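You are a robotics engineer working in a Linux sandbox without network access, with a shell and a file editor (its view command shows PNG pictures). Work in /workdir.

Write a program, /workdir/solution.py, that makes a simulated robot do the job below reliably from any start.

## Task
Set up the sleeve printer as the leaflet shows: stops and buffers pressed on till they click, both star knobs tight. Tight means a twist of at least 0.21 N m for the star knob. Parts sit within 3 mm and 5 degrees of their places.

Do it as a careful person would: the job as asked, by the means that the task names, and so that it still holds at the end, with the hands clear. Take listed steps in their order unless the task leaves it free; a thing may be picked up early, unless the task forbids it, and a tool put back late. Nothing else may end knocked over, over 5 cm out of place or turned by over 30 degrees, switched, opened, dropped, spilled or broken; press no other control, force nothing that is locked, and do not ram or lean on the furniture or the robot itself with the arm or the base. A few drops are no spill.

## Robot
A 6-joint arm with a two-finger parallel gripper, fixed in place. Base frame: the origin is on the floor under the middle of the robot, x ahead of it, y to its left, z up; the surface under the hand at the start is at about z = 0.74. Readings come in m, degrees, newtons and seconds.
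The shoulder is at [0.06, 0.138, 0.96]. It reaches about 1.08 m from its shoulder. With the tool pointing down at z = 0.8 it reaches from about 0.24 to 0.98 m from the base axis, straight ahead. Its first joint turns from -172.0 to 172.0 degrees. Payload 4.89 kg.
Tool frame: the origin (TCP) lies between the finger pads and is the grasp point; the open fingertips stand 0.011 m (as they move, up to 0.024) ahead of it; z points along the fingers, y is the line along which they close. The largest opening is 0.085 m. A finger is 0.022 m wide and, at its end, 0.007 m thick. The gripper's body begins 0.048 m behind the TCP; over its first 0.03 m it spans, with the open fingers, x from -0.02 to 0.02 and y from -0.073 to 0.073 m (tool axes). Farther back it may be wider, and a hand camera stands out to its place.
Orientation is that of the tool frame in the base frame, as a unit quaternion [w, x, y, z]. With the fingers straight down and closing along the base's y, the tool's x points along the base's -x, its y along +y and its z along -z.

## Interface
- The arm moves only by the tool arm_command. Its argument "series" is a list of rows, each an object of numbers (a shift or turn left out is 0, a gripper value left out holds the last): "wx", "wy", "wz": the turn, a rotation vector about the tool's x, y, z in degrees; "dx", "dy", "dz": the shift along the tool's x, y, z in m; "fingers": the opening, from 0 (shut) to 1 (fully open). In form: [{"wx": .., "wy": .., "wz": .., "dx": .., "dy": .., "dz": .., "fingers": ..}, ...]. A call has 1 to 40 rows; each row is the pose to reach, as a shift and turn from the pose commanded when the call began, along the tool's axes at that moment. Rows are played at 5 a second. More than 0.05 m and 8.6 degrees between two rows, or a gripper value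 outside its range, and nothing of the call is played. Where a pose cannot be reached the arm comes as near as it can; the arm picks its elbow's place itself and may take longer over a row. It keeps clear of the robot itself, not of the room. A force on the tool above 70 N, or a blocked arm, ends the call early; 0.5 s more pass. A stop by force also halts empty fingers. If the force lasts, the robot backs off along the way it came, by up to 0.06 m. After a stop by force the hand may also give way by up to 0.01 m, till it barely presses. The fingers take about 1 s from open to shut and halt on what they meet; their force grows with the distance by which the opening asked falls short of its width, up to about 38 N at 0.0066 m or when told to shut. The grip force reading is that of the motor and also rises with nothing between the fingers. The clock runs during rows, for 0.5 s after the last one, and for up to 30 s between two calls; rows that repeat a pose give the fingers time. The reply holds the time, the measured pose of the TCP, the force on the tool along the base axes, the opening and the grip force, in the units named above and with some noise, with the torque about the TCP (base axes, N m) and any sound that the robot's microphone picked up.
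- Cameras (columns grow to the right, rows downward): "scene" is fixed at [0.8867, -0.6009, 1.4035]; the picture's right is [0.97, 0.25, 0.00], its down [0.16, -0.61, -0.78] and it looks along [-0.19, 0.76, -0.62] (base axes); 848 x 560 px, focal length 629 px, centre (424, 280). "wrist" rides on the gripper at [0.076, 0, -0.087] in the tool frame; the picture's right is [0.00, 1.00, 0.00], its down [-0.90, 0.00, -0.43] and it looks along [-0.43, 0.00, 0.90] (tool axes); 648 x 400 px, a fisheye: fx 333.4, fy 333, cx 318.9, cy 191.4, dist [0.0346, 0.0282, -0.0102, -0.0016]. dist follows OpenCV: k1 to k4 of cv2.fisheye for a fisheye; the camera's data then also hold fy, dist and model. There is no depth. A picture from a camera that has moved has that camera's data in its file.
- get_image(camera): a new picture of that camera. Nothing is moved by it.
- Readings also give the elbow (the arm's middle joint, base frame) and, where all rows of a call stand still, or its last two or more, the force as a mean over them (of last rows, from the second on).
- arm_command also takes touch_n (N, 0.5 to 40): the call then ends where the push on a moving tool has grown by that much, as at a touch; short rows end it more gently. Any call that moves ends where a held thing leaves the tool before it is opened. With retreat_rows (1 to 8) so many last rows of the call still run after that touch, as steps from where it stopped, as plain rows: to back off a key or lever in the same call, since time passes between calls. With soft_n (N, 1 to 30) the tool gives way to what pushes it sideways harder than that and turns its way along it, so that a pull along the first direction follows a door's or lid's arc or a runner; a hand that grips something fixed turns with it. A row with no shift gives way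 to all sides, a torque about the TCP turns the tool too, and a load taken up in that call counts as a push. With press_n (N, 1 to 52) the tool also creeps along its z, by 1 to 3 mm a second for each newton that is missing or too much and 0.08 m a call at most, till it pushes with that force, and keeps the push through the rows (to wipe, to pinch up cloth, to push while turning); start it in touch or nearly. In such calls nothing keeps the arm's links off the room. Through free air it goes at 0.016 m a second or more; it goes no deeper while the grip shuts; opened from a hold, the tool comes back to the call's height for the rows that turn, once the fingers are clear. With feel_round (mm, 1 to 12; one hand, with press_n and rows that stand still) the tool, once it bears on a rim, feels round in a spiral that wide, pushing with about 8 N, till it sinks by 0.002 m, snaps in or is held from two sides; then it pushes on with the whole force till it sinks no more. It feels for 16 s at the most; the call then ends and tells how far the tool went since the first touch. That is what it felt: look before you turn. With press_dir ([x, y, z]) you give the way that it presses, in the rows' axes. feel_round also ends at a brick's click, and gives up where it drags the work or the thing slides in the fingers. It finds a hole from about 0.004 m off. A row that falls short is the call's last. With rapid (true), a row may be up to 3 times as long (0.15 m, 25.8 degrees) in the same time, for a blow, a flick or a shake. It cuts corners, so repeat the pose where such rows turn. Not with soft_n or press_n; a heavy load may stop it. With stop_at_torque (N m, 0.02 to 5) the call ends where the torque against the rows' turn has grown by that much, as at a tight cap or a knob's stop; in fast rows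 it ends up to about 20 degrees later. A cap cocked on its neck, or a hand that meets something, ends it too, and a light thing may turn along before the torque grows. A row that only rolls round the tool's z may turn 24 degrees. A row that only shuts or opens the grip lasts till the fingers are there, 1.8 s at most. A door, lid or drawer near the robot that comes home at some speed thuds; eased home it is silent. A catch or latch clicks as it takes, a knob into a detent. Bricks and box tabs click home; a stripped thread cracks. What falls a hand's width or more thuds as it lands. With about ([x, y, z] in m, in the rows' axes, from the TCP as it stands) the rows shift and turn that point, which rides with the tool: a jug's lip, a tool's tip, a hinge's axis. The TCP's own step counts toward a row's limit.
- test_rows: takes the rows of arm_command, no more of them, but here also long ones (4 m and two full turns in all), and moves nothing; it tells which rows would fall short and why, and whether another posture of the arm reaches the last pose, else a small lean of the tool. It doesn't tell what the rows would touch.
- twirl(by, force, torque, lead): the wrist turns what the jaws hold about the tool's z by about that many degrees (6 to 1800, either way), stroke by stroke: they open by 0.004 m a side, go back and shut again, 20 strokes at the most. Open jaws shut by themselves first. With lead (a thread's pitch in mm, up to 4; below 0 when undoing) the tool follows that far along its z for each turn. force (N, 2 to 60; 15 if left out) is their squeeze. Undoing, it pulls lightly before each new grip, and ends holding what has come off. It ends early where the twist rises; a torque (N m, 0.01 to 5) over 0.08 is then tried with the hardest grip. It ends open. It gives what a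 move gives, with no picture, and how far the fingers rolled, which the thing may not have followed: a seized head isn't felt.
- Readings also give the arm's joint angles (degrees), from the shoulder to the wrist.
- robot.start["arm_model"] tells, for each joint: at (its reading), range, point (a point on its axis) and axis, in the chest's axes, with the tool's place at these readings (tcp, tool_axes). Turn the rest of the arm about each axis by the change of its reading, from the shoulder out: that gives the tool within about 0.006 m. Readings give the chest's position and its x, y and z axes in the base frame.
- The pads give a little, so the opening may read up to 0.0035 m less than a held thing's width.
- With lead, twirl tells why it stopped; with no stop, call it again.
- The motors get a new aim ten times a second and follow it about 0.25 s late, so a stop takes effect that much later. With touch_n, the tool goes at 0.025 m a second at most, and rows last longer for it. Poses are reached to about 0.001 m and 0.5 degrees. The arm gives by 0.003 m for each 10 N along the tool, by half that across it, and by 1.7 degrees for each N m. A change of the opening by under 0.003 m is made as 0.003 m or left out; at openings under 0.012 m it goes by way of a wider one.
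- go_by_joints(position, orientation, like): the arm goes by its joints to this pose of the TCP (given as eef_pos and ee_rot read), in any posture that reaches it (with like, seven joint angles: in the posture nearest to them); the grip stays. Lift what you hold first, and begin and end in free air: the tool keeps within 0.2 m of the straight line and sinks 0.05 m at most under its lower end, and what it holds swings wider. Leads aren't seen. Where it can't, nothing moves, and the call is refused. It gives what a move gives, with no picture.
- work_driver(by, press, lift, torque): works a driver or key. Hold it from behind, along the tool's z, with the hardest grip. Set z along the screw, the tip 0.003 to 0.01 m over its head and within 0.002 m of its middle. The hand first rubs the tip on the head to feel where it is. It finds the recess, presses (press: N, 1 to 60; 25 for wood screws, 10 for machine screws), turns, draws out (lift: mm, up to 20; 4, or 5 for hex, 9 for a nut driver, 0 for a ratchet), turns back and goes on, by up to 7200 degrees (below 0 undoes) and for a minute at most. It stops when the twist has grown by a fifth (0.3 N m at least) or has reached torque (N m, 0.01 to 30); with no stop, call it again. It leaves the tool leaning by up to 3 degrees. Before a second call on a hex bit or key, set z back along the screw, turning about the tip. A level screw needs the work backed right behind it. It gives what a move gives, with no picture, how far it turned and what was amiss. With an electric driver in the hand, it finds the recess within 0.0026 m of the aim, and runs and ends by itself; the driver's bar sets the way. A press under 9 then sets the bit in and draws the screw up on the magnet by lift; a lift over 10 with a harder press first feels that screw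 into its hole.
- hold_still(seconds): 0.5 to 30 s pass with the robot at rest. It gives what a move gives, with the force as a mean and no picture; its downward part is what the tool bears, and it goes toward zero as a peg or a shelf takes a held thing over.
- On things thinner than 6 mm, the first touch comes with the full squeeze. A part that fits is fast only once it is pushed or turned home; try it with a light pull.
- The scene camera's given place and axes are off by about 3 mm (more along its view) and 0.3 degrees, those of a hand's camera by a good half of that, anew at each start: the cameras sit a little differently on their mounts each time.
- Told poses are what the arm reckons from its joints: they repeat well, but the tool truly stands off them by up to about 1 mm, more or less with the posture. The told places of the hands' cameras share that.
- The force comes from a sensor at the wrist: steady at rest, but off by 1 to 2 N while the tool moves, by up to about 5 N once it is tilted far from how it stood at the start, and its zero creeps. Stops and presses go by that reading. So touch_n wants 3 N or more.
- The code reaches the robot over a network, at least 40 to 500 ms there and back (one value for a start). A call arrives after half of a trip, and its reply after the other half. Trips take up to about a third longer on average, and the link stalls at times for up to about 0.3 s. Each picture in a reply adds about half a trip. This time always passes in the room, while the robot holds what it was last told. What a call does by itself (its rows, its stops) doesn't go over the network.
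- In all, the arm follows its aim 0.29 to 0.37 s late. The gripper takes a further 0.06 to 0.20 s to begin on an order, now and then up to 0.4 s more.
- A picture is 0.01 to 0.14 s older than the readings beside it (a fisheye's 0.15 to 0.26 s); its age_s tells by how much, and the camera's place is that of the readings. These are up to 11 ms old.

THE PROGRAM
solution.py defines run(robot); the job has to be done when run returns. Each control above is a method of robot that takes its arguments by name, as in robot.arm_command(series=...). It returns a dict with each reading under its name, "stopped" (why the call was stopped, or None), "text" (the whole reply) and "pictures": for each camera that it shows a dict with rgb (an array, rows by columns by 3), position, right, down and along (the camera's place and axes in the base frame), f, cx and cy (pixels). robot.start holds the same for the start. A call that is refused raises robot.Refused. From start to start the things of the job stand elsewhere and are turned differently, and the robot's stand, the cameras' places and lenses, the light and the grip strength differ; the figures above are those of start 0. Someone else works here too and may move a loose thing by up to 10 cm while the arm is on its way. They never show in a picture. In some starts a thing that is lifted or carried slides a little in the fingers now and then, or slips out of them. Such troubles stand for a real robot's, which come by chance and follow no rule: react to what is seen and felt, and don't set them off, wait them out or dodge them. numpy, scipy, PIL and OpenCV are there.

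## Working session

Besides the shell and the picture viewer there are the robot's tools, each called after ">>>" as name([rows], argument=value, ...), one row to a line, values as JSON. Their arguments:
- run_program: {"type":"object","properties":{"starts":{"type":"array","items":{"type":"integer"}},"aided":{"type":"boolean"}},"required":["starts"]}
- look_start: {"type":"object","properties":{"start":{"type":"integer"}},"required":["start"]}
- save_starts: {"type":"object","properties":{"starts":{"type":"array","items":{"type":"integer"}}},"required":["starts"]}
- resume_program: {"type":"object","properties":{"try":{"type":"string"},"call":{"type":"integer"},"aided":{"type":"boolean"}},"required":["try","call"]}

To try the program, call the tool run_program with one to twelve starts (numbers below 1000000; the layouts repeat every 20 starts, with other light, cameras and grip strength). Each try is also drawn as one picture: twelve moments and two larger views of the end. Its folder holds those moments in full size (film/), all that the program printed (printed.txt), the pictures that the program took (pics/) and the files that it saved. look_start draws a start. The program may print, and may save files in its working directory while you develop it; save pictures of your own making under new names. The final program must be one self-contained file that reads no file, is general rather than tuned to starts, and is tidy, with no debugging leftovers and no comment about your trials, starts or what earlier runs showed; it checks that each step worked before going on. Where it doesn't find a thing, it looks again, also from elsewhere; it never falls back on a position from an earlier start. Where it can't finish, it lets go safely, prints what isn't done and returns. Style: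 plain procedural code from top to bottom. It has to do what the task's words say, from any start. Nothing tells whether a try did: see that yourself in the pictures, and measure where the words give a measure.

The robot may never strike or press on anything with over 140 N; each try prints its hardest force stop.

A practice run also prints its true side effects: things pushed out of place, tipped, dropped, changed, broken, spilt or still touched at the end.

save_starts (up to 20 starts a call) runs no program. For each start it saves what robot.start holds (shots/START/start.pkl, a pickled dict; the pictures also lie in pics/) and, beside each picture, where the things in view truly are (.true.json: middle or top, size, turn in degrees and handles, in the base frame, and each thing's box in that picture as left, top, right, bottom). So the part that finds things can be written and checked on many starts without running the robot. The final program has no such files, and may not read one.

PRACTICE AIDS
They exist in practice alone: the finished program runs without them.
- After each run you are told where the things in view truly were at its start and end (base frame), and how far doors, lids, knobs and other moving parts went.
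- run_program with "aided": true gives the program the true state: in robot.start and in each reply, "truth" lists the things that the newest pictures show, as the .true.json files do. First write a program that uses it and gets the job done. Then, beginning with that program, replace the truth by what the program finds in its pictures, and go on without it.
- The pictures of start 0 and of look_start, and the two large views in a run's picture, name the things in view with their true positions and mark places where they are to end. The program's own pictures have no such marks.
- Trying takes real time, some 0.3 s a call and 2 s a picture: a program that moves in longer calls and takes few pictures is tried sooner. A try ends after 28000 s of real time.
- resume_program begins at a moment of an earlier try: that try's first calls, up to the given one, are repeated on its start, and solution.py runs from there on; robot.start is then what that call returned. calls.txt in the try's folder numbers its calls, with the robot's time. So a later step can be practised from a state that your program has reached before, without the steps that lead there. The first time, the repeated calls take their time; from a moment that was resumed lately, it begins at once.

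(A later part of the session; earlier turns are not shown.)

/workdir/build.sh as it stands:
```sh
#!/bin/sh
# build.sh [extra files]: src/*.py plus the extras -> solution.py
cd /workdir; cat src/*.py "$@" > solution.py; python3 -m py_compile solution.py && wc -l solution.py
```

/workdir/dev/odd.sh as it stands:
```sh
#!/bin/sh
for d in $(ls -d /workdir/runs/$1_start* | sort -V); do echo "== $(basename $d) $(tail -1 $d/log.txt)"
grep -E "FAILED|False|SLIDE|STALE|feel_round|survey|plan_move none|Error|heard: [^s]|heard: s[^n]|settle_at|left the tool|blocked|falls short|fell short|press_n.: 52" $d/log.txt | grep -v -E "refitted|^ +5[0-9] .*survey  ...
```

```bash
cd /workdir; for d in runs/021_start*; do echo "$(basename $d) snaps $(grep -c 'heard: snap' $d/log.txt) thuds $(grep -c 'thud' $d/log.txt) crack $(grep -c crack $d/log.txt) tight $(grep -c 'tighten True' $d/log.txt) slips $(grep -c 'left the tool' $d/log.txt) $(tail -1 $d/log.txt | sed -E 's/ +/ /g')"; done; grep -h "twirl" runs/021_start100/log.txt | sed -E 's/ +/ /g' | cut -c1-330; W=120 dev/odd.sh 021 | grep -v "survey missing \[\]" | head -90
```

```text
021_start100 snaps 5 thuds 0 crack 0 tight 2 slips 0  722 1976 end; real 1658 cpu 62
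021_start101 snaps 5 thuds 0 crack 0 tight 2 slips 0  681 2015 end; real 1665 cpu 61
021_start102 snaps 5 thuds 0 crack 0 tight 2 slips 0  652 1936 end; real 1633 cpu 62
021_start103 snaps 5 thuds 0 crack 0 tight 2 slips 0  764 2156 end; real 1727 cpu 76
021_start104 snaps 5 thuds 0 crack 0 tight 2 slips 2 1016 2665 end; real 2151 cpu 181
021_start105 snaps 5 thuds 0 crack 0 tight 2 slips 1  733 2042 end; real 1745 cpu 79
021_start106 snaps 5 thuds 0 crack 0 tight 2 slips 0  808 2204 end; real 1828 cpu 94
021_start107 snaps 5 thuds 0 crack 0 tight 2 slips 0  702 2182 end; real 1765 cpu 66
021_start108 snaps 5 thuds 0 crack 0 tight 2 slips 1  687 1979 end; real 1643 cpu 65
021_start109 snaps 5 thuds 0 crack 0 tight 2 slips 0  831 2202 end; real 1883 cpu 126
021_start110 snaps 5 thuds 0 crack 0 tight 2 slips 0  784 2200 end; real 1833 cpu 86
021_start111 snaps 5 thuds 0 crack 0 tight 2 slips 0  852 2580 end; real 2050 cpu 86
 572 1389 > twirl {'by': 1800, 'lead': 1.25, 'torque': 0.36} z 0.8585 F [0.4, -1.0, -0.2] T [0.13, 0.01, 0.05] w 0.044 fingers rolled: 1050.0 | strokes: 7
 573 1455 > twirl {'by': 1800, 'lead': 1.25, 'torque': 0.36} z 0.8563 F [-0.5, -1.2, -0.3] T [0.15, -0.1, 0.04] w 0.044 fingers rolled: 900.0 | strokes: 6
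 574 1489 > twirl {'by': 1800, 'lead': 1.25, 'torque': 0.36} z 0.8561 F [-1.2, -1.0, -0.1] T [0.11, -0.21, 0.04] w 0.044 fingers rolled: 204.0 | strokes: 4 | stopped: the twist at the wrist rose to the torque asked for
 635 1683 > twirl {'by': 1800, 'lead': 1.25, 'torque': 0.36} z 0.8582 F [-0.7, -0.6, 0.9] T [0.07, -0.15, 0.03] w 0.044 fingers rolled: 1060.0 | strokes: 7
 636 1747 > twirl {'by': 1800, 'lead': 1.25, 'torque': 0.36} z 0.8554 F [-1.2, -0.4, 1.0] T [-0.01, -0.21, 0.03] w 0.044 fingers rolled: 900.0 | strokes: 6
 637 1782 > twirl {'by': 1800, 'lead': 1.25, 'torque': 0.36} z 0.8543 F [-1.3, -0.9, 1.4] T [0.1, -0.21, 0.02] w 0.044 fingers rolled: 203.0 | strokes: 4 | stopped: the twist at the wrist rose to the torque asked for
== 021_start100  722  1976 end; real 1658 cpu 62
== 021_start101  681  2015 end; real 1665 cpu 61
 75 205 SLIDE bed True [ 0.1 -0. 0.8] 0.5 
 87 226 settle_at True after 11 
 88 226 SLIDE bed True [-0.1 -0. -0.8] -0.5 
== 021_start102  652  1936 end; real 1633 cpu 62
 75 201 SLIDE bed True [0.2 0. 0.8] 0.7 
 80 208 SLIDE bed True [-0.2 -0. -1. ] -0.7 
 219 557 FEEL z 0.7955 F [-0.3, 0.3, 1.9] w 0.0175 went: [-0.0003, 0.0, -0.0088] :it sank and bears again, or is held fr
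 320 809 FEEL z 0.7964 F [1.6, -0.2, 0.1] w 0.0179 went: [-0.0012, -0.0003, 0.0002] :it sank and bears again, or is held
== 021_start103  764  2156 end; real 1727 cpu 76
 353 862 reach_for FAILED [ 0.3 0.5 -40.1][-0.1 0.2 -0.3] 
 353 862 pick False w 30.0 F [0.1, -0.4, -0.4] 
 368 894 measure buffer False [944.9 -92. 755.4] tilt 0.0 
 713 2038 SLIDE pack True [-0. 0. 4.5] -0.0 
== 021_start104 1016  2665 end; real 2151 cpu 181
 172 400 {} z 0.8279 F [-0.4, 0.6, -0.3] w 0.0 stopped in row 5: the held thing left the tool; the commanded pose is now
 172 400 travel FAILED goal [623.5 191.8 828.6][-68.7 166.3 0.1] at [ 796.6 -116.5 827.9][ 27.7 177.6 -0.4] 
 172 400 insert False [ -96.8 -343.6 33.5][ -0.3 -0.1 -62.6] 
 189 433 measure stop False [ 836.7 -172.4 755.1] tilt 0.0 
 246 560 plan_move none 
 369 860 reach_for FAILED [-15.3 -0.1 -36.5][ 0.1 0.1 -0. ] 
 369 860 pick False w 29.4 F [-1.2, 0.4, 0.2] 
 384 892 measure stop False [1018.5 -15.8 755.6] tilt 0.0 
 498 1151 FEEL z 0.7958 F [0.0, -0.4, 0.7] w 0.0176 went: [-0.0008, -0.0005, 0.0002] :it sank and bears again, or is hel
 542 1255 {} z 0.798 F [-0.7, -0.5, -1.3] w 0.0 stopped in row 8: the held thing left the tool; the commanded pose is no
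 542 1255 pick False w 0.0 F [-0.7, -0.5, -1.3] off [-0.1 -0. 0.4][ 0. -0. -0.] first 0.71 
 558 1285 measure buffer False [ 775.2 -179.9 750.4] tilt 0.0 
 749 1752 plan_move none 
 749 1752 plan_move none 
 749 1752 plan_move none 
1002 2633 SLIDE squeegee True [ 0. -0. 5.4] -0.0 
== 021_start105  733  2042 end; real 1745 cpu 79
 325 800 FEEL z 0.7957 F [0.9, 0.8, 1.7] w 0.0175 went: [-0.0009, -0.0007, 0.0001] :it sank and bears again, or is held 
 372 919 SLIDE screen True [0.7 0. 3.4] 2.3 
 415 1013 SLIDE plate True [ 0. -0. 2.5] 0.0 
 451 1093 {} z 0.8263 F [-0.6, 0.0, -0.2] w 0.0 stopped in row 4: the held thing left the tool; the commanded pose is no
 451 1093 travel FAILED goal [515.2 42.6 869.3][ -71.7 -165.1 -0.2] at [ 900.9 -161.5 826.3][ -69.1 -166.1 -0. ] 
 451 1093 insert False [412.3 142.6 -8.4][-0.2 0. 1.8] 
 468 1127 measure plate False [ 773.2 -179.5 749.8] tilt 0.0 
 530 1253 SLIDE plate True [-0. -0. 3.2] 0.0 
== 021_start106  808  2204 end; real 1828 cpu 94
 234 557 settle_at True after 10 
 287 688 reach_for FAILED [-27.7 0.3 -28.9][0.2 0.2 0.2] 
 287 688 pick False w 29.6 F [-0.6, 0.4, 1.8] 
 302 718 measure buffer False [ 699.8 -186.9 749.1] tilt 88.8 
== 021_start107  702  2182 end; real 1765 cpu 66
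 180 489 FEEL z 0.7952 F [-1.2, 0.0, 1.4] w 0.0177 went: [-0.0004, -0.0005, -0.0088] :it sank and bears again, or is hel
 329 889 settle_at True after 11 
 689 2146 SLIDE squeegee True [-0. -0. 5.8] -0.0 
== 021_start108  687  1979 end; real 1643 cpu 65
 130 335 {} z 0.8254 F [0.3, 0.5, 0.8] w 0.0 stopped in row 14: the held thing left the tool; the commanded pose is now 
 130 335 travel FAILED goal [ 652.1 -135.3 784.8][ 35.1 131.1 -14.6] at [ 652.5 -135. 825.4][ 35.1 131.1 -14.7] 
 166 425 FEEL z 0.7951 F [0.4, 1.2, 1.3] w 0.0177 went: [-0.0006, -0.001, 0.0001] :it sank and bears again, or is held f
== 021_start109  831  2202 end; real 1883 cpu 126
 165 402 reach_for FAILED [ -0.6 0.2 -40.5][-0.1 -0.1 -0.2] 
 165 402 pick False w 29.5 F [1.1, 0.7, -0.4] 
 180 431 measure stop False [ 722.6 -143.3 754.7] tilt 0.0 
 364 863 plan_move none 
== 021_start110  784  2200 end; real 1833 cpu 86
 175 441 FEEL z 0.797 F [0.6, -0.2, 1.2] w 0.0176 went: [-0.0005, -0.0011, 0.0001] :it sank and bears again, or is held 
 271 678 plan_move none 
 324 802 FEEL z 0.7964 F [0.8, 0.8, 1.2] w 0.0176 went: [-0.0008, -0.0006, 0.0002] :it sank and bears again, or is held 
 672 1942 reach_for FAILED [ -0.1 -0. -40.2][-0. -0.1 -0.3] 
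 672 1942 pick False w 56.0 F [0.3, -0.5, 0.6] 
 681 1963 measure pack False [889.9 -20.5 756.5] tilt 0.4 
== 021_start111  852  2580 end; real 2050 cpu 86
 82 238 SLIDE bed True [ 0.5 -0. 3.1] 3.2 
 324 891 plan_move none 
 510 1382 SLIDE screen True [ 0.5 -0. 3. ] 2.1 
 616 1641 plan_move none 
```

View /workdir/runs/021_start104/film.png

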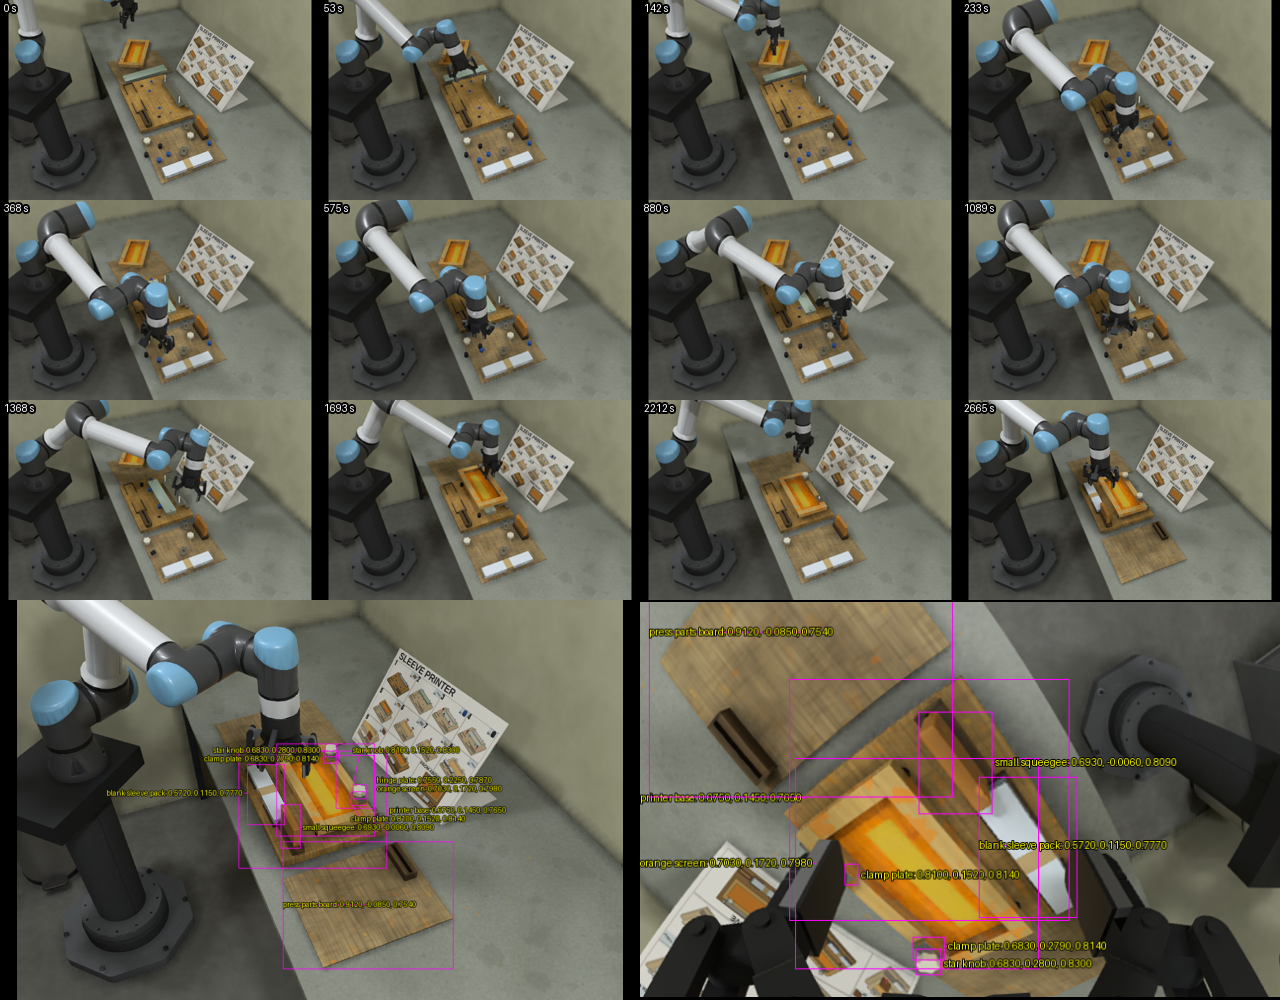

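```bash
cd /workdir; for d in runs/021_start*; do grep twirl $d/log.txt | sed -E 's/.*rolled: ([0-9.]+).*(strokes: [0-9]+)( . stopped)?.*/\1\3/' | awk '{s+=$1} /stopped/{printf "%d ", s; s=0}'; done; echo; ./build.sh dev/trace.py dev/drop.py
```

```text
2154 2163 2176 2171 2160 2169 2174 2169 2153 2163 2155 2161 2163 2172 2153 2163 2176 2161 2153 2163 2166 2176 2174 2160 
1690 solution.py
```

>>> run_program(starts=[112,113,114,115,116,117,118,119,120,122], aided=true)

```text
start 112: the program ran to its end; ended at 3992 s after 1492 calls; force stops 0; side effects: none; picture: runs/022_start112/film.png
truly, at the start (base frame, m): printer base middle [0.66, 0.017, 0.765], turned -134.0 degrees; printing bed middle [0.542, 0.212, 0.754], turned 62.0 degrees; orange screen middle [0.299, 0.339, 0.757], turned 17.0 degrees; clamp plate middle [0.813, -0.152, 0.75], turned -41.0 degrees; clamp plate middle [0.859, -0.203, 0.75], turned -130.0 degrees; small squeegee middle [0.923, -0.072, 0.788], turned -41.0 degrees; blank sleeve pack middle [0.938, -0.272, 0.756], turned 49.0 degrees; register stop middle [0.776, -0.196, 0.755], turned -114.0 degrees; register stop middle [0.904, -0.125, 0.755], turned 89.0 degrees; register stop middle [0.761, -0.263, 0.755], turned -22.0 degrees; rubber buffer middle [0.801, -0.08, 0.75], turned 128.0 degrees; rubber buffer middle [0.915, -0.207, 0.756], turned 127.0 degrees; star knob middle [1.029, -0.133, 0.758], turned -89.0 degrees; star knob middle [0.869, -0.266, 0.758], turned -28.0 degrees
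truly, at the end (base frame, m): printer base middle [0.66, 0.017, 0.765], turned -134.0 degrees; orange screen middle [0.688, -0.009, 0.798], turned -134.0 degrees; clamp plate middle [0.795, 0.011, 0.814], turned 46.0 degrees; clamp plate middle [0.669, -0.118, 0.814], turned -134.0 degrees; small squeegee middle [0.509, -0.003, 0.809], turned 46.0 degrees; blank sleeve pack middle [0.63, 0.12, 0.777], turned -134.0 degrees; star knob middle [0.669, -0.118, 0.83], turned -35.0 degrees; star knob middle [0.795, 0.011, 0.83], turned -37.0 degrees; hinge plate middle [0.741, -0.062, 0.787], turned to -0.0 degrees (shut 0.0, open 100.0); screen board middle [0.41, 0.276, 0.743], turned -45.0 degrees
truly, parts that move: hinge plate turns from 0 (shut) to 100 (open) degrees: -0 at the start, -0 to -0 on the way, -0 at the end
The printer is set up.

start 113: the program ran to its end; ended at 5328 s after 2275 calls; force stops 0; side effects: none; picture: runs/022_start113/film.png
truly, at the start (base frame, m): printer base middle [0.605, 0.216, 0.765], turned -45.0 degrees; printing bed middle [0.435, 0.383, 0.755], turned 45.0 degrees; orange screen middle [0.314, 0.576, 0.757], turned 157.0 degrees; clamp plate middle [0.793, 0.022, 0.75], turned 48.0 degrees; clamp plate middle [0.849, -0.021, 0.75], turned -26.0 degrees; small squeegee middle [0.887, 0.11, 0.788], turned -45.0 degrees; blank sleeve pack middle [0.948, -0.038, 0.756], turned -142.0 degrees; register stop middle [0.661, -0.04, 0.755], turned -166.0 degrees; register stop middle [0.784, -0.035, 0.755], turned -134.0 degrees; register stop middle [0.728, -0.079, 0.755], turned 69.0 degrees; rubber buffer middle [0.965, 0.074, 0.756], turned -108.0 degrees; rubber buffer middle [0.82, -0.059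, 0.756], turned 126.0 degrees; star knob middle [0.817, 0.081, 0.758], turned 135.0 degrees; star knob middle [0.905, 0.033, 0.758], turned 23.0 degrees; screen board middle [0.37, 0.448, 0.743], turned -45.0 degrees; hinge plate middle [0.684, 0.296, 0.787], turned to -0.0 degrees (shut 0.0, open 100.0)
truly, at the end (base frame, m): printer base middle [0.605, 0.216, 0.765], turned -45.0 degrees; orange screen middle [0.632, 0.243, 0.798], turned -45.0 degrees; clamp plate middle [0.611, 0.35, 0.814], turned 135.0 degrees; clamp plate middle [0.739, 0.223, 0.814], turned -42.0 degrees; small squeegee middle [0.623, 0.064, 0.809], turned -45.0 degrees; blank sleeve pack middle [0.502, 0.186, 0.777], turned 135.0 degrees; rubber buffer middle [0.676, 0.11, 0.777], turned 64.0 degrees; rubber buffer middle [0.499, 0.287, 0.777], turned -91.0 degrees; star knob middle [0.853, 0.227, 0.752], turned -72.0 degrees; star knob middle [0.87, 0.083, 0.758], turned 12.0 degrees; hinge plate middle [0.685, 0.295, 0.787], turned to -0.0 degrees (shut 0.0, open 100.0); press parts board middle [0.842, -0.014, 0.754], turned -45.0 degrees; printer leaflet middle [0.861, 0.432, 0.873], turned -54.0 degrees
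truly, parts that move: hinge plate turns from 0 (shut) to 100 (open) degrees: -0 at the start, -0 to -0 on the way, -0 at the end
gave up the buffer would not go on
gave up the knob would not go on
gave up the knob would not go on
The printer is set up.

start 114: the program ran to its end; ended at 3275 s after 1308 calls; force stops 0; side effects: none; picture: runs/022_start114/film.png
truly, at the start (base frame, m): printer base middle [0.675, 0.216, 0.765], turned -45.0 degrees; printing bed middle [0.498, 0.393, 0.755], turned 51.0 degrees; orange screen middle [0.38, 0.558, 0.757], turned 21.0 degrees; clamp plate middle [0.87, 0.028, 0.75], turned 119.0 degrees; clamp plate middle [0.882, -0.061, 0.75], turned 47.0 degrees; small squeegee middle [0.958, 0.11, 0.788], turned -45.0 degrees; blank sleeve pack middle [0.938, -0.176, 0.755], turned 83.0 degrees; register stop middle [0.746, -0.063, 0.755], turned 40.0 degrees; register stop middle [0.846, -0.034, 0.755], turned 145.0 degrees; register stop middle [0.972, -0.012, 0.755], turned 141.0 degrees; rubber buffer middle [1.04, 0.05, 0.756], turned -106.0 degrees; rubber buffer middle [0.832, -0.121, 0.756], turned 172.0 degrees; star knob middle [0.874, 0.115, 0.758], turned 72.0 degrees; star knob middle [0.8, -0.05, 0.758], turned 141.0 degrees; hinge plate middle [0.755, 0.296, 0.787], turned to -0.0 degrees (shut 0.0, open 100.0); press parts board middle [0.912, -0.014, 0.754], turned -45.0 degrees
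truly, at the end (base frame, m): printer base middle [0.675, 0.216, 0.765], turned -45.0 degrees; printing bed middle [0.702, 0.243, 0.776], turned 135.0 degrees; orange screen middle [0.703, 0.243, 0.798], turned -45.0 degrees; clamp plate middle [0.683, 0.351, 0.814], turned 135.0 degrees; clamp plate middle [0.81, 0.223, 0.814], turned -45.0 degrees; small squeegee middle [0.693, 0.065, 0.809], turned -45.0 degrees; blank sleeve pack middle [0.572, 0.186, 0.777], turned 135.0 degrees; rubber buffer middle [0.746, 0.11, 0.777], turned 156.0 degrees; star knob middle [0.683, 0.35, 0.83], turned 175.0 degrees; star knob middle [0.81, 0.223, 0.83], turned 175.0 degrees; hinge plate middle [0.755, 0.295, 0.787], turned to -0.0 degrees (shut 0.0, open 100.0); press parts board middle [0.912, -0.014, 0.754], turned -45.0 degrees
truly, parts that move: hinge plate turns from 0 (shut) to 100 (open) degrees: -0 at the start, -0 to -0 on the way, -0 at the end
The printer is set up.

start 115: the program ran to its end; ended at 3095 s after 1208 calls; force stops 0; side effects: none; picture: runs/022_start115/film.png
truly, at the start (base frame, m): printer base middle [0.642, 0.24, 0.765], turned 45.0 degrees; printing bed middle [0.487, 0.458, 0.755], turned 54.0 degrees; orange screen middle [0.341, 0.584, 0.757], turned -146.0 degrees; clamp plate middle [0.869, 0.121, 0.75], turned 102.0 degrees; clamp plate middle [0.865, 0.016, 0.75], turned -45.0 degrees; small squeegee middle [0.923, 0.145, 0.788], turned -45.0 degrees; blank sleeve pack middle [0.891, -0.133, 0.756], turned -174.0 degrees; register stop middle [0.75, 0.03, 0.755], turned -36.0 degrees; register stop middle [0.781, -0.063, 0.755], turned 109.0 degrees; register stop middle [0.837, -0.011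, 0.755], turned 114.0 degrees; rubber buffer middle [0.707, 0.041, 0.753], turned 54.0 degrees; rubber buffer middle [0.743, -0.042, 0.756], turned 137.0 degrees; star knob middle [1.006, 0.004, 0.758], turned 107.0 degrees; star knob middle [0.776, -0.005, 0.758], turned -47.0 degrees
truly, at the end (base frame, m): printer base middle [0.642, 0.24, 0.765], turned 45.0 degrees; orange screen middle [0.615, 0.267, 0.798], turned 45.0 degrees; clamp plate middle [0.507, 0.248, 0.814], turned 45.0 degrees; clamp plate middle [0.635, 0.375, 0.814], turned 45.0 degrees; small squeegee middle [0.882, 0.222, 0.761], turned 37.0 degrees; blank sleeve pack middle [0.671, 0.137, 0.777], turned -135.0 degrees; rubber buffer middle [0.748, 0.311, 0.777], turned 11.0 degrees; rubber buffer middle [0.57, 0.135, 0.777], turned 151.0 degrees; star knob middle [0.635, 0.375, 0.83], turned 145.0 degrees; star knob middle [0.507, 0.248, 0.83], turned -40.0 degrees; printer leaflet middle [0.903, 0.485, 0.873], turned -40.0 degrees; press parts board middle [0.877, 0.021, 0.754], turned -45.0 degrees
truly, parts that move: hinge plate turns from 0 (shut) to 100 (open) degrees: -0 at the start, -0 to -0 on the way, -0 at the end
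gave up the squeegee would not go on
The printer is set up.

start 116: the program ran to its end; ended at 5227 s after 1907 calls; force stops 0; side effects: none; picture: runs/022_start116/film.png
truly, at the start (base frame, m): printer base middle [0.605, 0.216, 0.765], turned -45.0 degrees; printing bed middle [0.449, 0.395, 0.755], turned 47.0 degrees; orange screen middle [0.327, 0.579, 0.757], turned -74.0 degrees; clamp plate middle [0.703, -0.1, 0.75], turned -150.0 degrees; clamp plate middle [0.847, -0.051, 0.75], turned -42.0 degrees; small squeegee middle [0.887, 0.11, 0.788], turned -45.0 degrees; blank sleeve pack middle [0.867, -0.124, 0.756], turned 49.0 degrees; register stop middle [0.666, -0.024, 0.755], turned 69.0 degrees; register stop middle [0.79, -0.067, 0.755], turned 72.0 degrees; register stop middle [0.783, -0.112, 0.755], turned 138.0 degrees; rubber buffer middle [0.769, 0.016, 0.756], turned -175.0 degrees; rubber buffer middle [0.839, 0.054, 0.756], turned -45.0 degrees; star knob middle [0.793, 0.082, 0.758], turned 176.0 degrees; star knob middle [0.87, 0.028, 0.758], turned 135.0 degrees; screen board middle [0.382, 0.458, 0.743], turned -43.0 degrees; hinge plate middle [0.684, 0.296, 0.787], turned to -0.0 degrees (shut 0.0, open 100.0)
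truly, at the end (base frame, m): printer base middle [0.605, 0.216, 0.765], turned -45.0 degrees; orange screen middle [0.632, 0.243, 0.798], turned -45.0 degrees; clamp plate middle [0.612, 0.35, 0.814], turned -45.0 degrees; clamp plate middle [0.74, 0.223, 0.814], turned -45.0 degrees; small squeegee middle [0.888, 0.109, 0.788], turned 135.0 degrees; blank sleeve pack middle [0.502, 0.186, 0.777], turned -45.0 degrees; register stop middle [0.636, 0.049, 0.799], turned 67.0 degrees; rubber buffer middle [0.676, 0.11, 0.777], turned -97.0 degrees; rubber buffer middle [0.499, 0.287, 0.777], turned 25.0 degrees; star knob middle [0.612, 0.35, 0.83], turned -126.0 degrees; star knob middle [0.739, 0.223, 0.83], turned 116.0 degrees; press parts board middle [0.842, -0.014, 0.754], turned -45.0 degrees; hinge plate middle [0.684, 0.296, 0.787], turned to -0.0 degrees (shut 0.0, open 100.0); printer leaflet middle [0.806, 0.516, 0.873], turned -55.0 degrees
truly, parts that move: hinge plate turns from 0 (shut) to 100 (open) degrees: -0 at the start, -0 to -0 on the way, -0 at the end
gave up no loose stop was found
gave up the squeegee would not go on
The printer is set up.

start 117: the program ran to its end; ended at 3534 s after 1368 calls; force stops 0; side effects: none; picture: runs/022_start117/film.png
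truly, at the start (base frame, m): printer base middle [0.463, 0.145, 0.765], turned -45.0 degrees; printing bed middle [0.293, 0.306, 0.755], turned 42.0 degrees; orange screen middle [0.114, 0.453, 0.757], turned 164.0 degrees; clamp plate middle [0.618, -0.042, 0.75], turned 74.0 degrees; clamp plate middle [0.712, -0.139, 0.75], turned -12.0 degrees; small squeegee middle [0.756, 0.02, 0.788], turned -46.0 degrees; blank sleeve pack middle [0.757, -0.18, 0.756], turned 44.0 degrees; register stop middle [0.553, -0.122, 0.755], turned 134.0 degrees; register stop middle [0.66, -0.19, 0.755], turned 2.0 degrees; register stop middle [0.68, -0.102, 0.755], turned 47.0 degrees; rubber buffer middle [0.556, -0.057, 0.749], turned 60.0 degrees; rubber buffer middle [0.64, -0.157, 0.756], turned -67.0 degrees; star knob middle [0.662, 0.012, 0.758], turned -38.0 degrees; star knob middle [0.726, -0.049, 0.758], turned -180.0 degrees
truly, at the end (base frame, m): printer base middle [0.463, 0.145, 0.765], turned -45.0 degrees; orange screen middle [0.49, 0.172, 0.798], turned -45.0 degrees; clamp plate middle [0.47, 0.28, 0.814], turned 135.0 degrees; clamp plate middle [0.598, 0.152, 0.814], turned -45.0 degrees; small squeegee middle [0.482, -0.008, 0.809], turned -45.0 degrees; blank sleeve pack middle [0.359, 0.115, 0.777], turned -45.0 degrees; rubber buffer middle [0.534, 0.039, 0.777], turned 104.0 degrees; rubber buffer middle [0.357, 0.216, 0.777], turned 12.0 degrees; star knob middle [0.598, 0.152, 0.83], turned 115.0 degrees; star knob middle [0.47, 0.28, 0.83], turned 174.0 degrees; hinge plate middle [0.543, 0.225, 0.787], turned to -0.0 degrees (shut 0.0, open 100.0); press parts board middle [0.709, -0.103, 0.754], turned -46.0 degrees
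truly, parts that move: hinge plate turns from 0 (shut) to 100 (open) degrees: -0 at the start, -0 to -0 on the way, -0 at the end
The printer is set up.

start 118: the program ran to its end; ended at 3078 s after 1433 calls; force stops 0; side effects: none; picture: runs/022_start118/film.png
truly, at the start (base frame, m): printer base middle [0.569, 0.18, 0.765], turned -45.0 degrees; printing bed middle [0.396, 0.386, 0.755], turned 44.0 degrees; orange screen middle [0.352, 0.545, 0.757], turned -125.0 degrees; clamp plate middle [0.738, 0.002, 0.75], turned -45.0 degrees; clamp plate middle [0.832, -0.057, 0.75], turned 62.0 degrees; small squeegee middle [0.852, 0.074, 0.788], turned -45.0 degrees; blank sleeve pack middle [0.945, -0.091, 0.755], turned 42.0 degrees; register stop middle [0.615, -0.074, 0.755], turned -145.0 degrees; register stop middle [0.688, -0.108, 0.755], turned 135.0 degrees; register stop middle [0.775, -0.054, 0.755], turned -72.0 degrees; rubber buffer middle [0.689, -0.032, 0.756], turned 135.0 degrees; rubber buffer middle [0.783, -0.095, 0.756], turned 31.0 degrees; star knob middle [0.677, -0.152, 0.752], turned 127.0 degrees; star knob middle [0.719, -0.071, 0.758], turned -50.0 degrees; hinge plate middle [0.649, 0.26, 0.787], turned to -0.0 degrees (shut 0.0, open 100.0); press parts board middle [0.806, -0.049, 0.754], turned -45.0 degrees
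truly, at the end (base frame, m): printer base middle [0.569, 0.18, 0.765], turned -45.0 degrees; orange screen middle [0.596, 0.208, 0.798], turned -45.0 degrees; clamp plate middle [0.577, 0.315, 0.814], turned -45.0 degrees; clamp plate middle [0.704, 0.188, 0.814], turned -45.0 degrees; small squeegee middle [0.587, 0.029, 0.809], turned -45.0 degrees; blank sleeve pack middle [0.466, 0.151, 0.777], turned 135.0 degrees; star knob middle [0.677, -0.152, 0.752], turned 127.0 degrees; star knob middle [0.691, 0.03, 0.754], turned 122.0 degrees; press parts board middle [0.806, -0.049, 0.754], turned -45.0 degrees; hinge plate middle [0.649, 0.26, 0.787], turned to -0.0 degrees (shut 0.0, open 100.0)
truly, parts that move: hinge plate turns from 0 (shut) to 100 (open) degrees: -0 at the start, -0 to -0 on the way, -0 at the end
gave up the knob would not go on
gave up the knob would not go on
The printer is set up.

start 119: the program ran to its end; ended at 3129 s after 1147 calls; force stops 0; side effects: none; picture: runs/022_start119/film.png
truly, at the start (base frame, m): printer base middle [0.64, 0.039, 0.765], turned -45.0 degrees; printing bed middle [0.485, 0.208, 0.755], turned -133.0 degrees; orange screen middle [0.375, 0.321, 0.757], turned 48.0 degrees; clamp plate middle [0.786, -0.12, 0.75], turned 172.0 degrees; clamp plate middle [0.829, -0.17, 0.75], turned 85.0 degrees; small squeegee middle [0.923, -0.067, 0.788], turned -45.0 degrees; blank sleeve pack middle [0.925, -0.267, 0.756], turned 45.0 degrees; register stop middle [0.799, -0.313, 0.755], turned -171.0 degrees; register stop middle [0.759, -0.25, 0.755], turned 135.0 degrees; register stop middle [0.847, -0.273, 0.755], turned 19.0 degrees; rubber buffer middle [0.673,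 -0.231, 0.75], turned 162.0 degrees; rubber buffer middle [0.923, -0.191, 0.756], turned 160.0 degrees; star knob middle [0.996, -0.105, 0.758], turned 44.0 degrees; star knob middle [0.799, -0.226, 0.758], turned 42.0 degrees
truly, at the end (base frame, m): printer base middle [0.64, 0.039, 0.765], turned -45.0 degrees; orange screen middle [0.667, 0.066, 0.798], turned -45.0 degrees; clamp plate middle [0.647, 0.174, 0.814], turned 135.0 degrees; clamp plate middle [0.774, 0.047, 0.814], turned 135.0 degrees; small squeegee middle [0.659, -0.113, 0.809], turned -45.0 degrees; blank sleeve pack middle [0.537, 0.009, 0.777], turned -45.0 degrees; star knob middle [0.775, 0.047, 0.83], turned 56.0 degrees; star knob middle [0.647, 0.174, 0.83], turned -125.0 degrees; hinge plate middle [0.72, 0.119, 0.787], turned to -0.0 degrees (shut 0.0, open 100.0); press parts board middle [0.877, -0.191, 0.754], turned -45.0 degrees
truly, parts that move: hinge plate turns from 0 (shut) to 100 (open) degrees: -0 at the start, -0 to -0 on the way, -0 at the end
The printer is set up.

start 120: the program ran to its end; ended at 4632 s after 1772 calls; force stops 0; side effects: sp buffer0 on the floor; picture: runs/022_start120/film.png
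truly, at the start (base frame, m): printer base middle [0.605, 0.216, 0.765], turned -45.0 degrees; printing bed middle [0.452, 0.429, 0.755], turned 52.0 degrees; orange screen middle [0.297, 0.562, 0.757], turned 46.0 degrees; clamp plate middle [0.977, 0.045, 0.75], turned -168.0 degrees; clamp plate middle [0.781, -0.099, 0.75], turned -75.0 degrees; small squeegee middle [0.887, 0.11, 0.788], turned -45.0 degrees; blank sleeve pack middle [0.914, -0.115, 0.756], turned -132.0 degrees; register stop middle [0.752, -0.157, 0.749], turned -117.0 degrees; register stop middle [0.88, -0.019, 0.755], turned -20.0 degrees; register stop middle [0.926, 0.014, 0.755], turned -175.0 degrees; rubber buffer middle [0.632, -0.057, 0.749], turned 141.0 degrees; rubber buffer middle [0.839, -0.035, 0.756], turned 159.0 degrees; star knob middle [0.817, 0.058, 0.758], turned -170.0 degrees; star knob middle [0.87, 0.028, 0.758], turned 135.0 degrees
truly, at the end (base frame, m): printer base middle [0.605, 0.216, 0.765], turned -45.0 degrees; orange screen middle [0.633, 0.242, 0.798], turned -45.0 degrees; clamp plate middle [0.612, 0.35, 0.814], turned 135.0 degrees; clamp plate middle [0.739, 0.223, 0.814], turned -45.0 degrees; small squeegee middle [0.651, 0.081, 0.791], turned -41.0 degrees; blank sleeve pack middle [0.501, 0.186, 0.777], turned 135.0 degrees; rubber buffer middle [0.499, 0.287, 0.777], turned -173.0 degrees; star knob middle [0.613, 0.35, 0.83], turned 179.0 degrees; star knob middle [0.74, 0.223, 0.83], turned 114.0 degrees; hinge plate middle [0.685, 0.295, 0.787], turned to -0.0 degrees (shut 0.0, open 100.0); press parts board middle [0.841, -0.014, 0.754], turned -45.0 degrees
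truly, parts that move: hinge plate turns from 0 (shut) to 100 (open) degrees: -0 at the start, -0 to 2.3 on the way, -0 at the end
gave up the buffer would not go on
gave up the squeegee would not go on
The printer is set up.

start 122: the program ran to its end; ended at 3176 s after 1216 calls; force stops 0; side effects: none; picture: runs/022_start122/film.png
truly, at the start (base frame, m): printer base middle [0.64, 0.039, 0.765], turned -45.0 degrees; printing bed middle [0.457, 0.244, 0.755], turned 33.0 degrees; orange screen middle [0.336, 0.396, 0.757], turned -136.0 degrees; clamp plate middle [0.816, -0.152, 0.75], turned -43.0 degrees; clamp plate middle [0.874, -0.207, 0.75], turned -43.0 degrees; small squeegee middle [0.928, -0.077, 0.788], turned -43.0 degrees; blank sleeve pack middle [1.008, -0.244, 0.756], turned 18.0 degrees; register stop middle [0.744, -0.236, 0.755], turned -32.0 degrees; register stop middle [0.945, -0.162, 0.755], turned -46.0 degrees; register stop middle [0.798, -0.297, 0.755], turned 127.0 degrees; rubber buffer middle [0.796, -0.187, 0.756], turned -176.0 degrees; rubber buffer middle [0.842, -0.275, 0.756], turned 107.0 degrees; star knob middle [0.855, -0.119, 0.758], turned 92.0 degrees; star knob middle [0.891, -0.156, 0.758], turned 143.0 degrees; screen board middle [0.395, 0.277, 0.743], turned -48.0 degrees; hinge plate middle [0.72, 0.119, 0.787], turned to -0.0 degrees (shut 0.0, open 100.0)
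truly, at the end (base frame, m): printer base middle [0.64, 0.039, 0.765], turned -45.0 degrees; orange screen middle [0.667, 0.066, 0.798], turned -45.0 degrees; clamp plate middle [0.648, 0.173, 0.814], turned -45.0 degrees; clamp plate middle [0.775, 0.046, 0.814], turned -52.0 degrees; small squeegee middle [0.657, -0.111, 0.809], turned -45.0 degrees; blank sleeve pack middle [0.536, 0.01, 0.777], turned 135.0 degrees; star knob middle [0.647, 0.174, 0.83], turned -5.0 degrees; star knob middle [0.775, 0.046, 0.83], turned 116.0 degrees; hinge plate middle [0.72, 0.119, 0.787], turned to -0.0 degrees (shut 0.0, open 100.0); press parts board middle [0.886, -0.202, 0.754], turned -43.0 degrees
truly, parts that move: hinge plate turns from 0 (shut) to 100 (open) degrees: -0 at the start, -0 to -0 on the way, -0 at the end
The printer is set up.
```

```bash
cd /workdir && ls && cat build.sh && wc -l src/* && ls runs 2>/dev/null | tail -5; cat dev/gu.sh dev/lg.sh dev/odd.sh
```

```text
__pycache__
build.sh
dev
pics
runs
shots
solution.py
src
start0
v
#!/bin/sh
# build.sh [extra files]: src/*.py plus the extras -> solution.py
cd /workdir; cat src/*.py "$@" > solution.py; python3 -m py_compile solution.py && wc -l solution.py
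   79 src/10_geometry.py
  234 src/20_shapes.py
  144 src/30_vision.py
  219 src/40_search.py
  146 src/50_motion.py
   90 src/55_room.py
  200 src/60_looking.py
  187 src/70_grips.py
  207 src/80_handling.py
   76 src/90_job.py
 1582 total
022_start117
022_start118
022_start119
022_start120
022_start122
#!/bin/sh
# gu.sh RUN kind: the story of the (first) step of this kind that was given up
awk -v k="$2" '/install ====/{n=0} {L[n++]=$0} /GAVE UP/{ if(index($0,k)){for(i=0;i<n;i++) print L[i]; exit} n=0}' /workdir/runs/$1/log.txt | grep -v -E "refitted|put_down|slide|stopped in row [0-9]+: the force on the tool changed|let_go|plan_move none" | sed -E 's/ +/ /g; s/^ ?([0-9]+) [0-9]+ /\1 /; s/ \| strokes.*//; s/> arm_command //; s/ T \[[^]]*\]//' | cut -c1-${W:-125}
#!/bin/sh
# lg.sh RUN [from-call] [to-call]: short log
awk -v a=${2:-0} -v b=${3:-99999} '$1+0>=a && $1+0<=b' /workdir/runs/$1/log.txt | grep -v -E "refitted [a-z]+ views . ok True sup 1\.[5-9]|insert True|press_home True|press_n.: (20|35)|sits_on True|stopped in row [0-9]+: the force on the tool changed" | sed -E 's/ +/ /g' | cut -c1-${W:-170}
#!/bin/sh
for d in $(ls -d /workdir/runs/$1_start* | sort -V); do echo "== $(basename $d) $(tail -1 $d/log.txt)"
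grep -E "FAILED|False|SLIDE|STALE|feel_round|survey|plan_move none|Error|heard: [^s]|heard: s[^n]|settle_at|left the tool|blocked|falls short|fell short|press_n.: 52" $d/log.txt | grep -v -E "refitted|^ +5[0-9] .*survey missing \[\]" | sed -E "s/ +/ /g; s/> arm_command //; s/\{.press_n.: 9, .feel_round.: 3\}/FEEL/; s/ T \[[^]]*\]//; s/the tool went since the first touch/went/; s/\| stopped in row .: /:/" | cut -c1-${W:-135}; done
```

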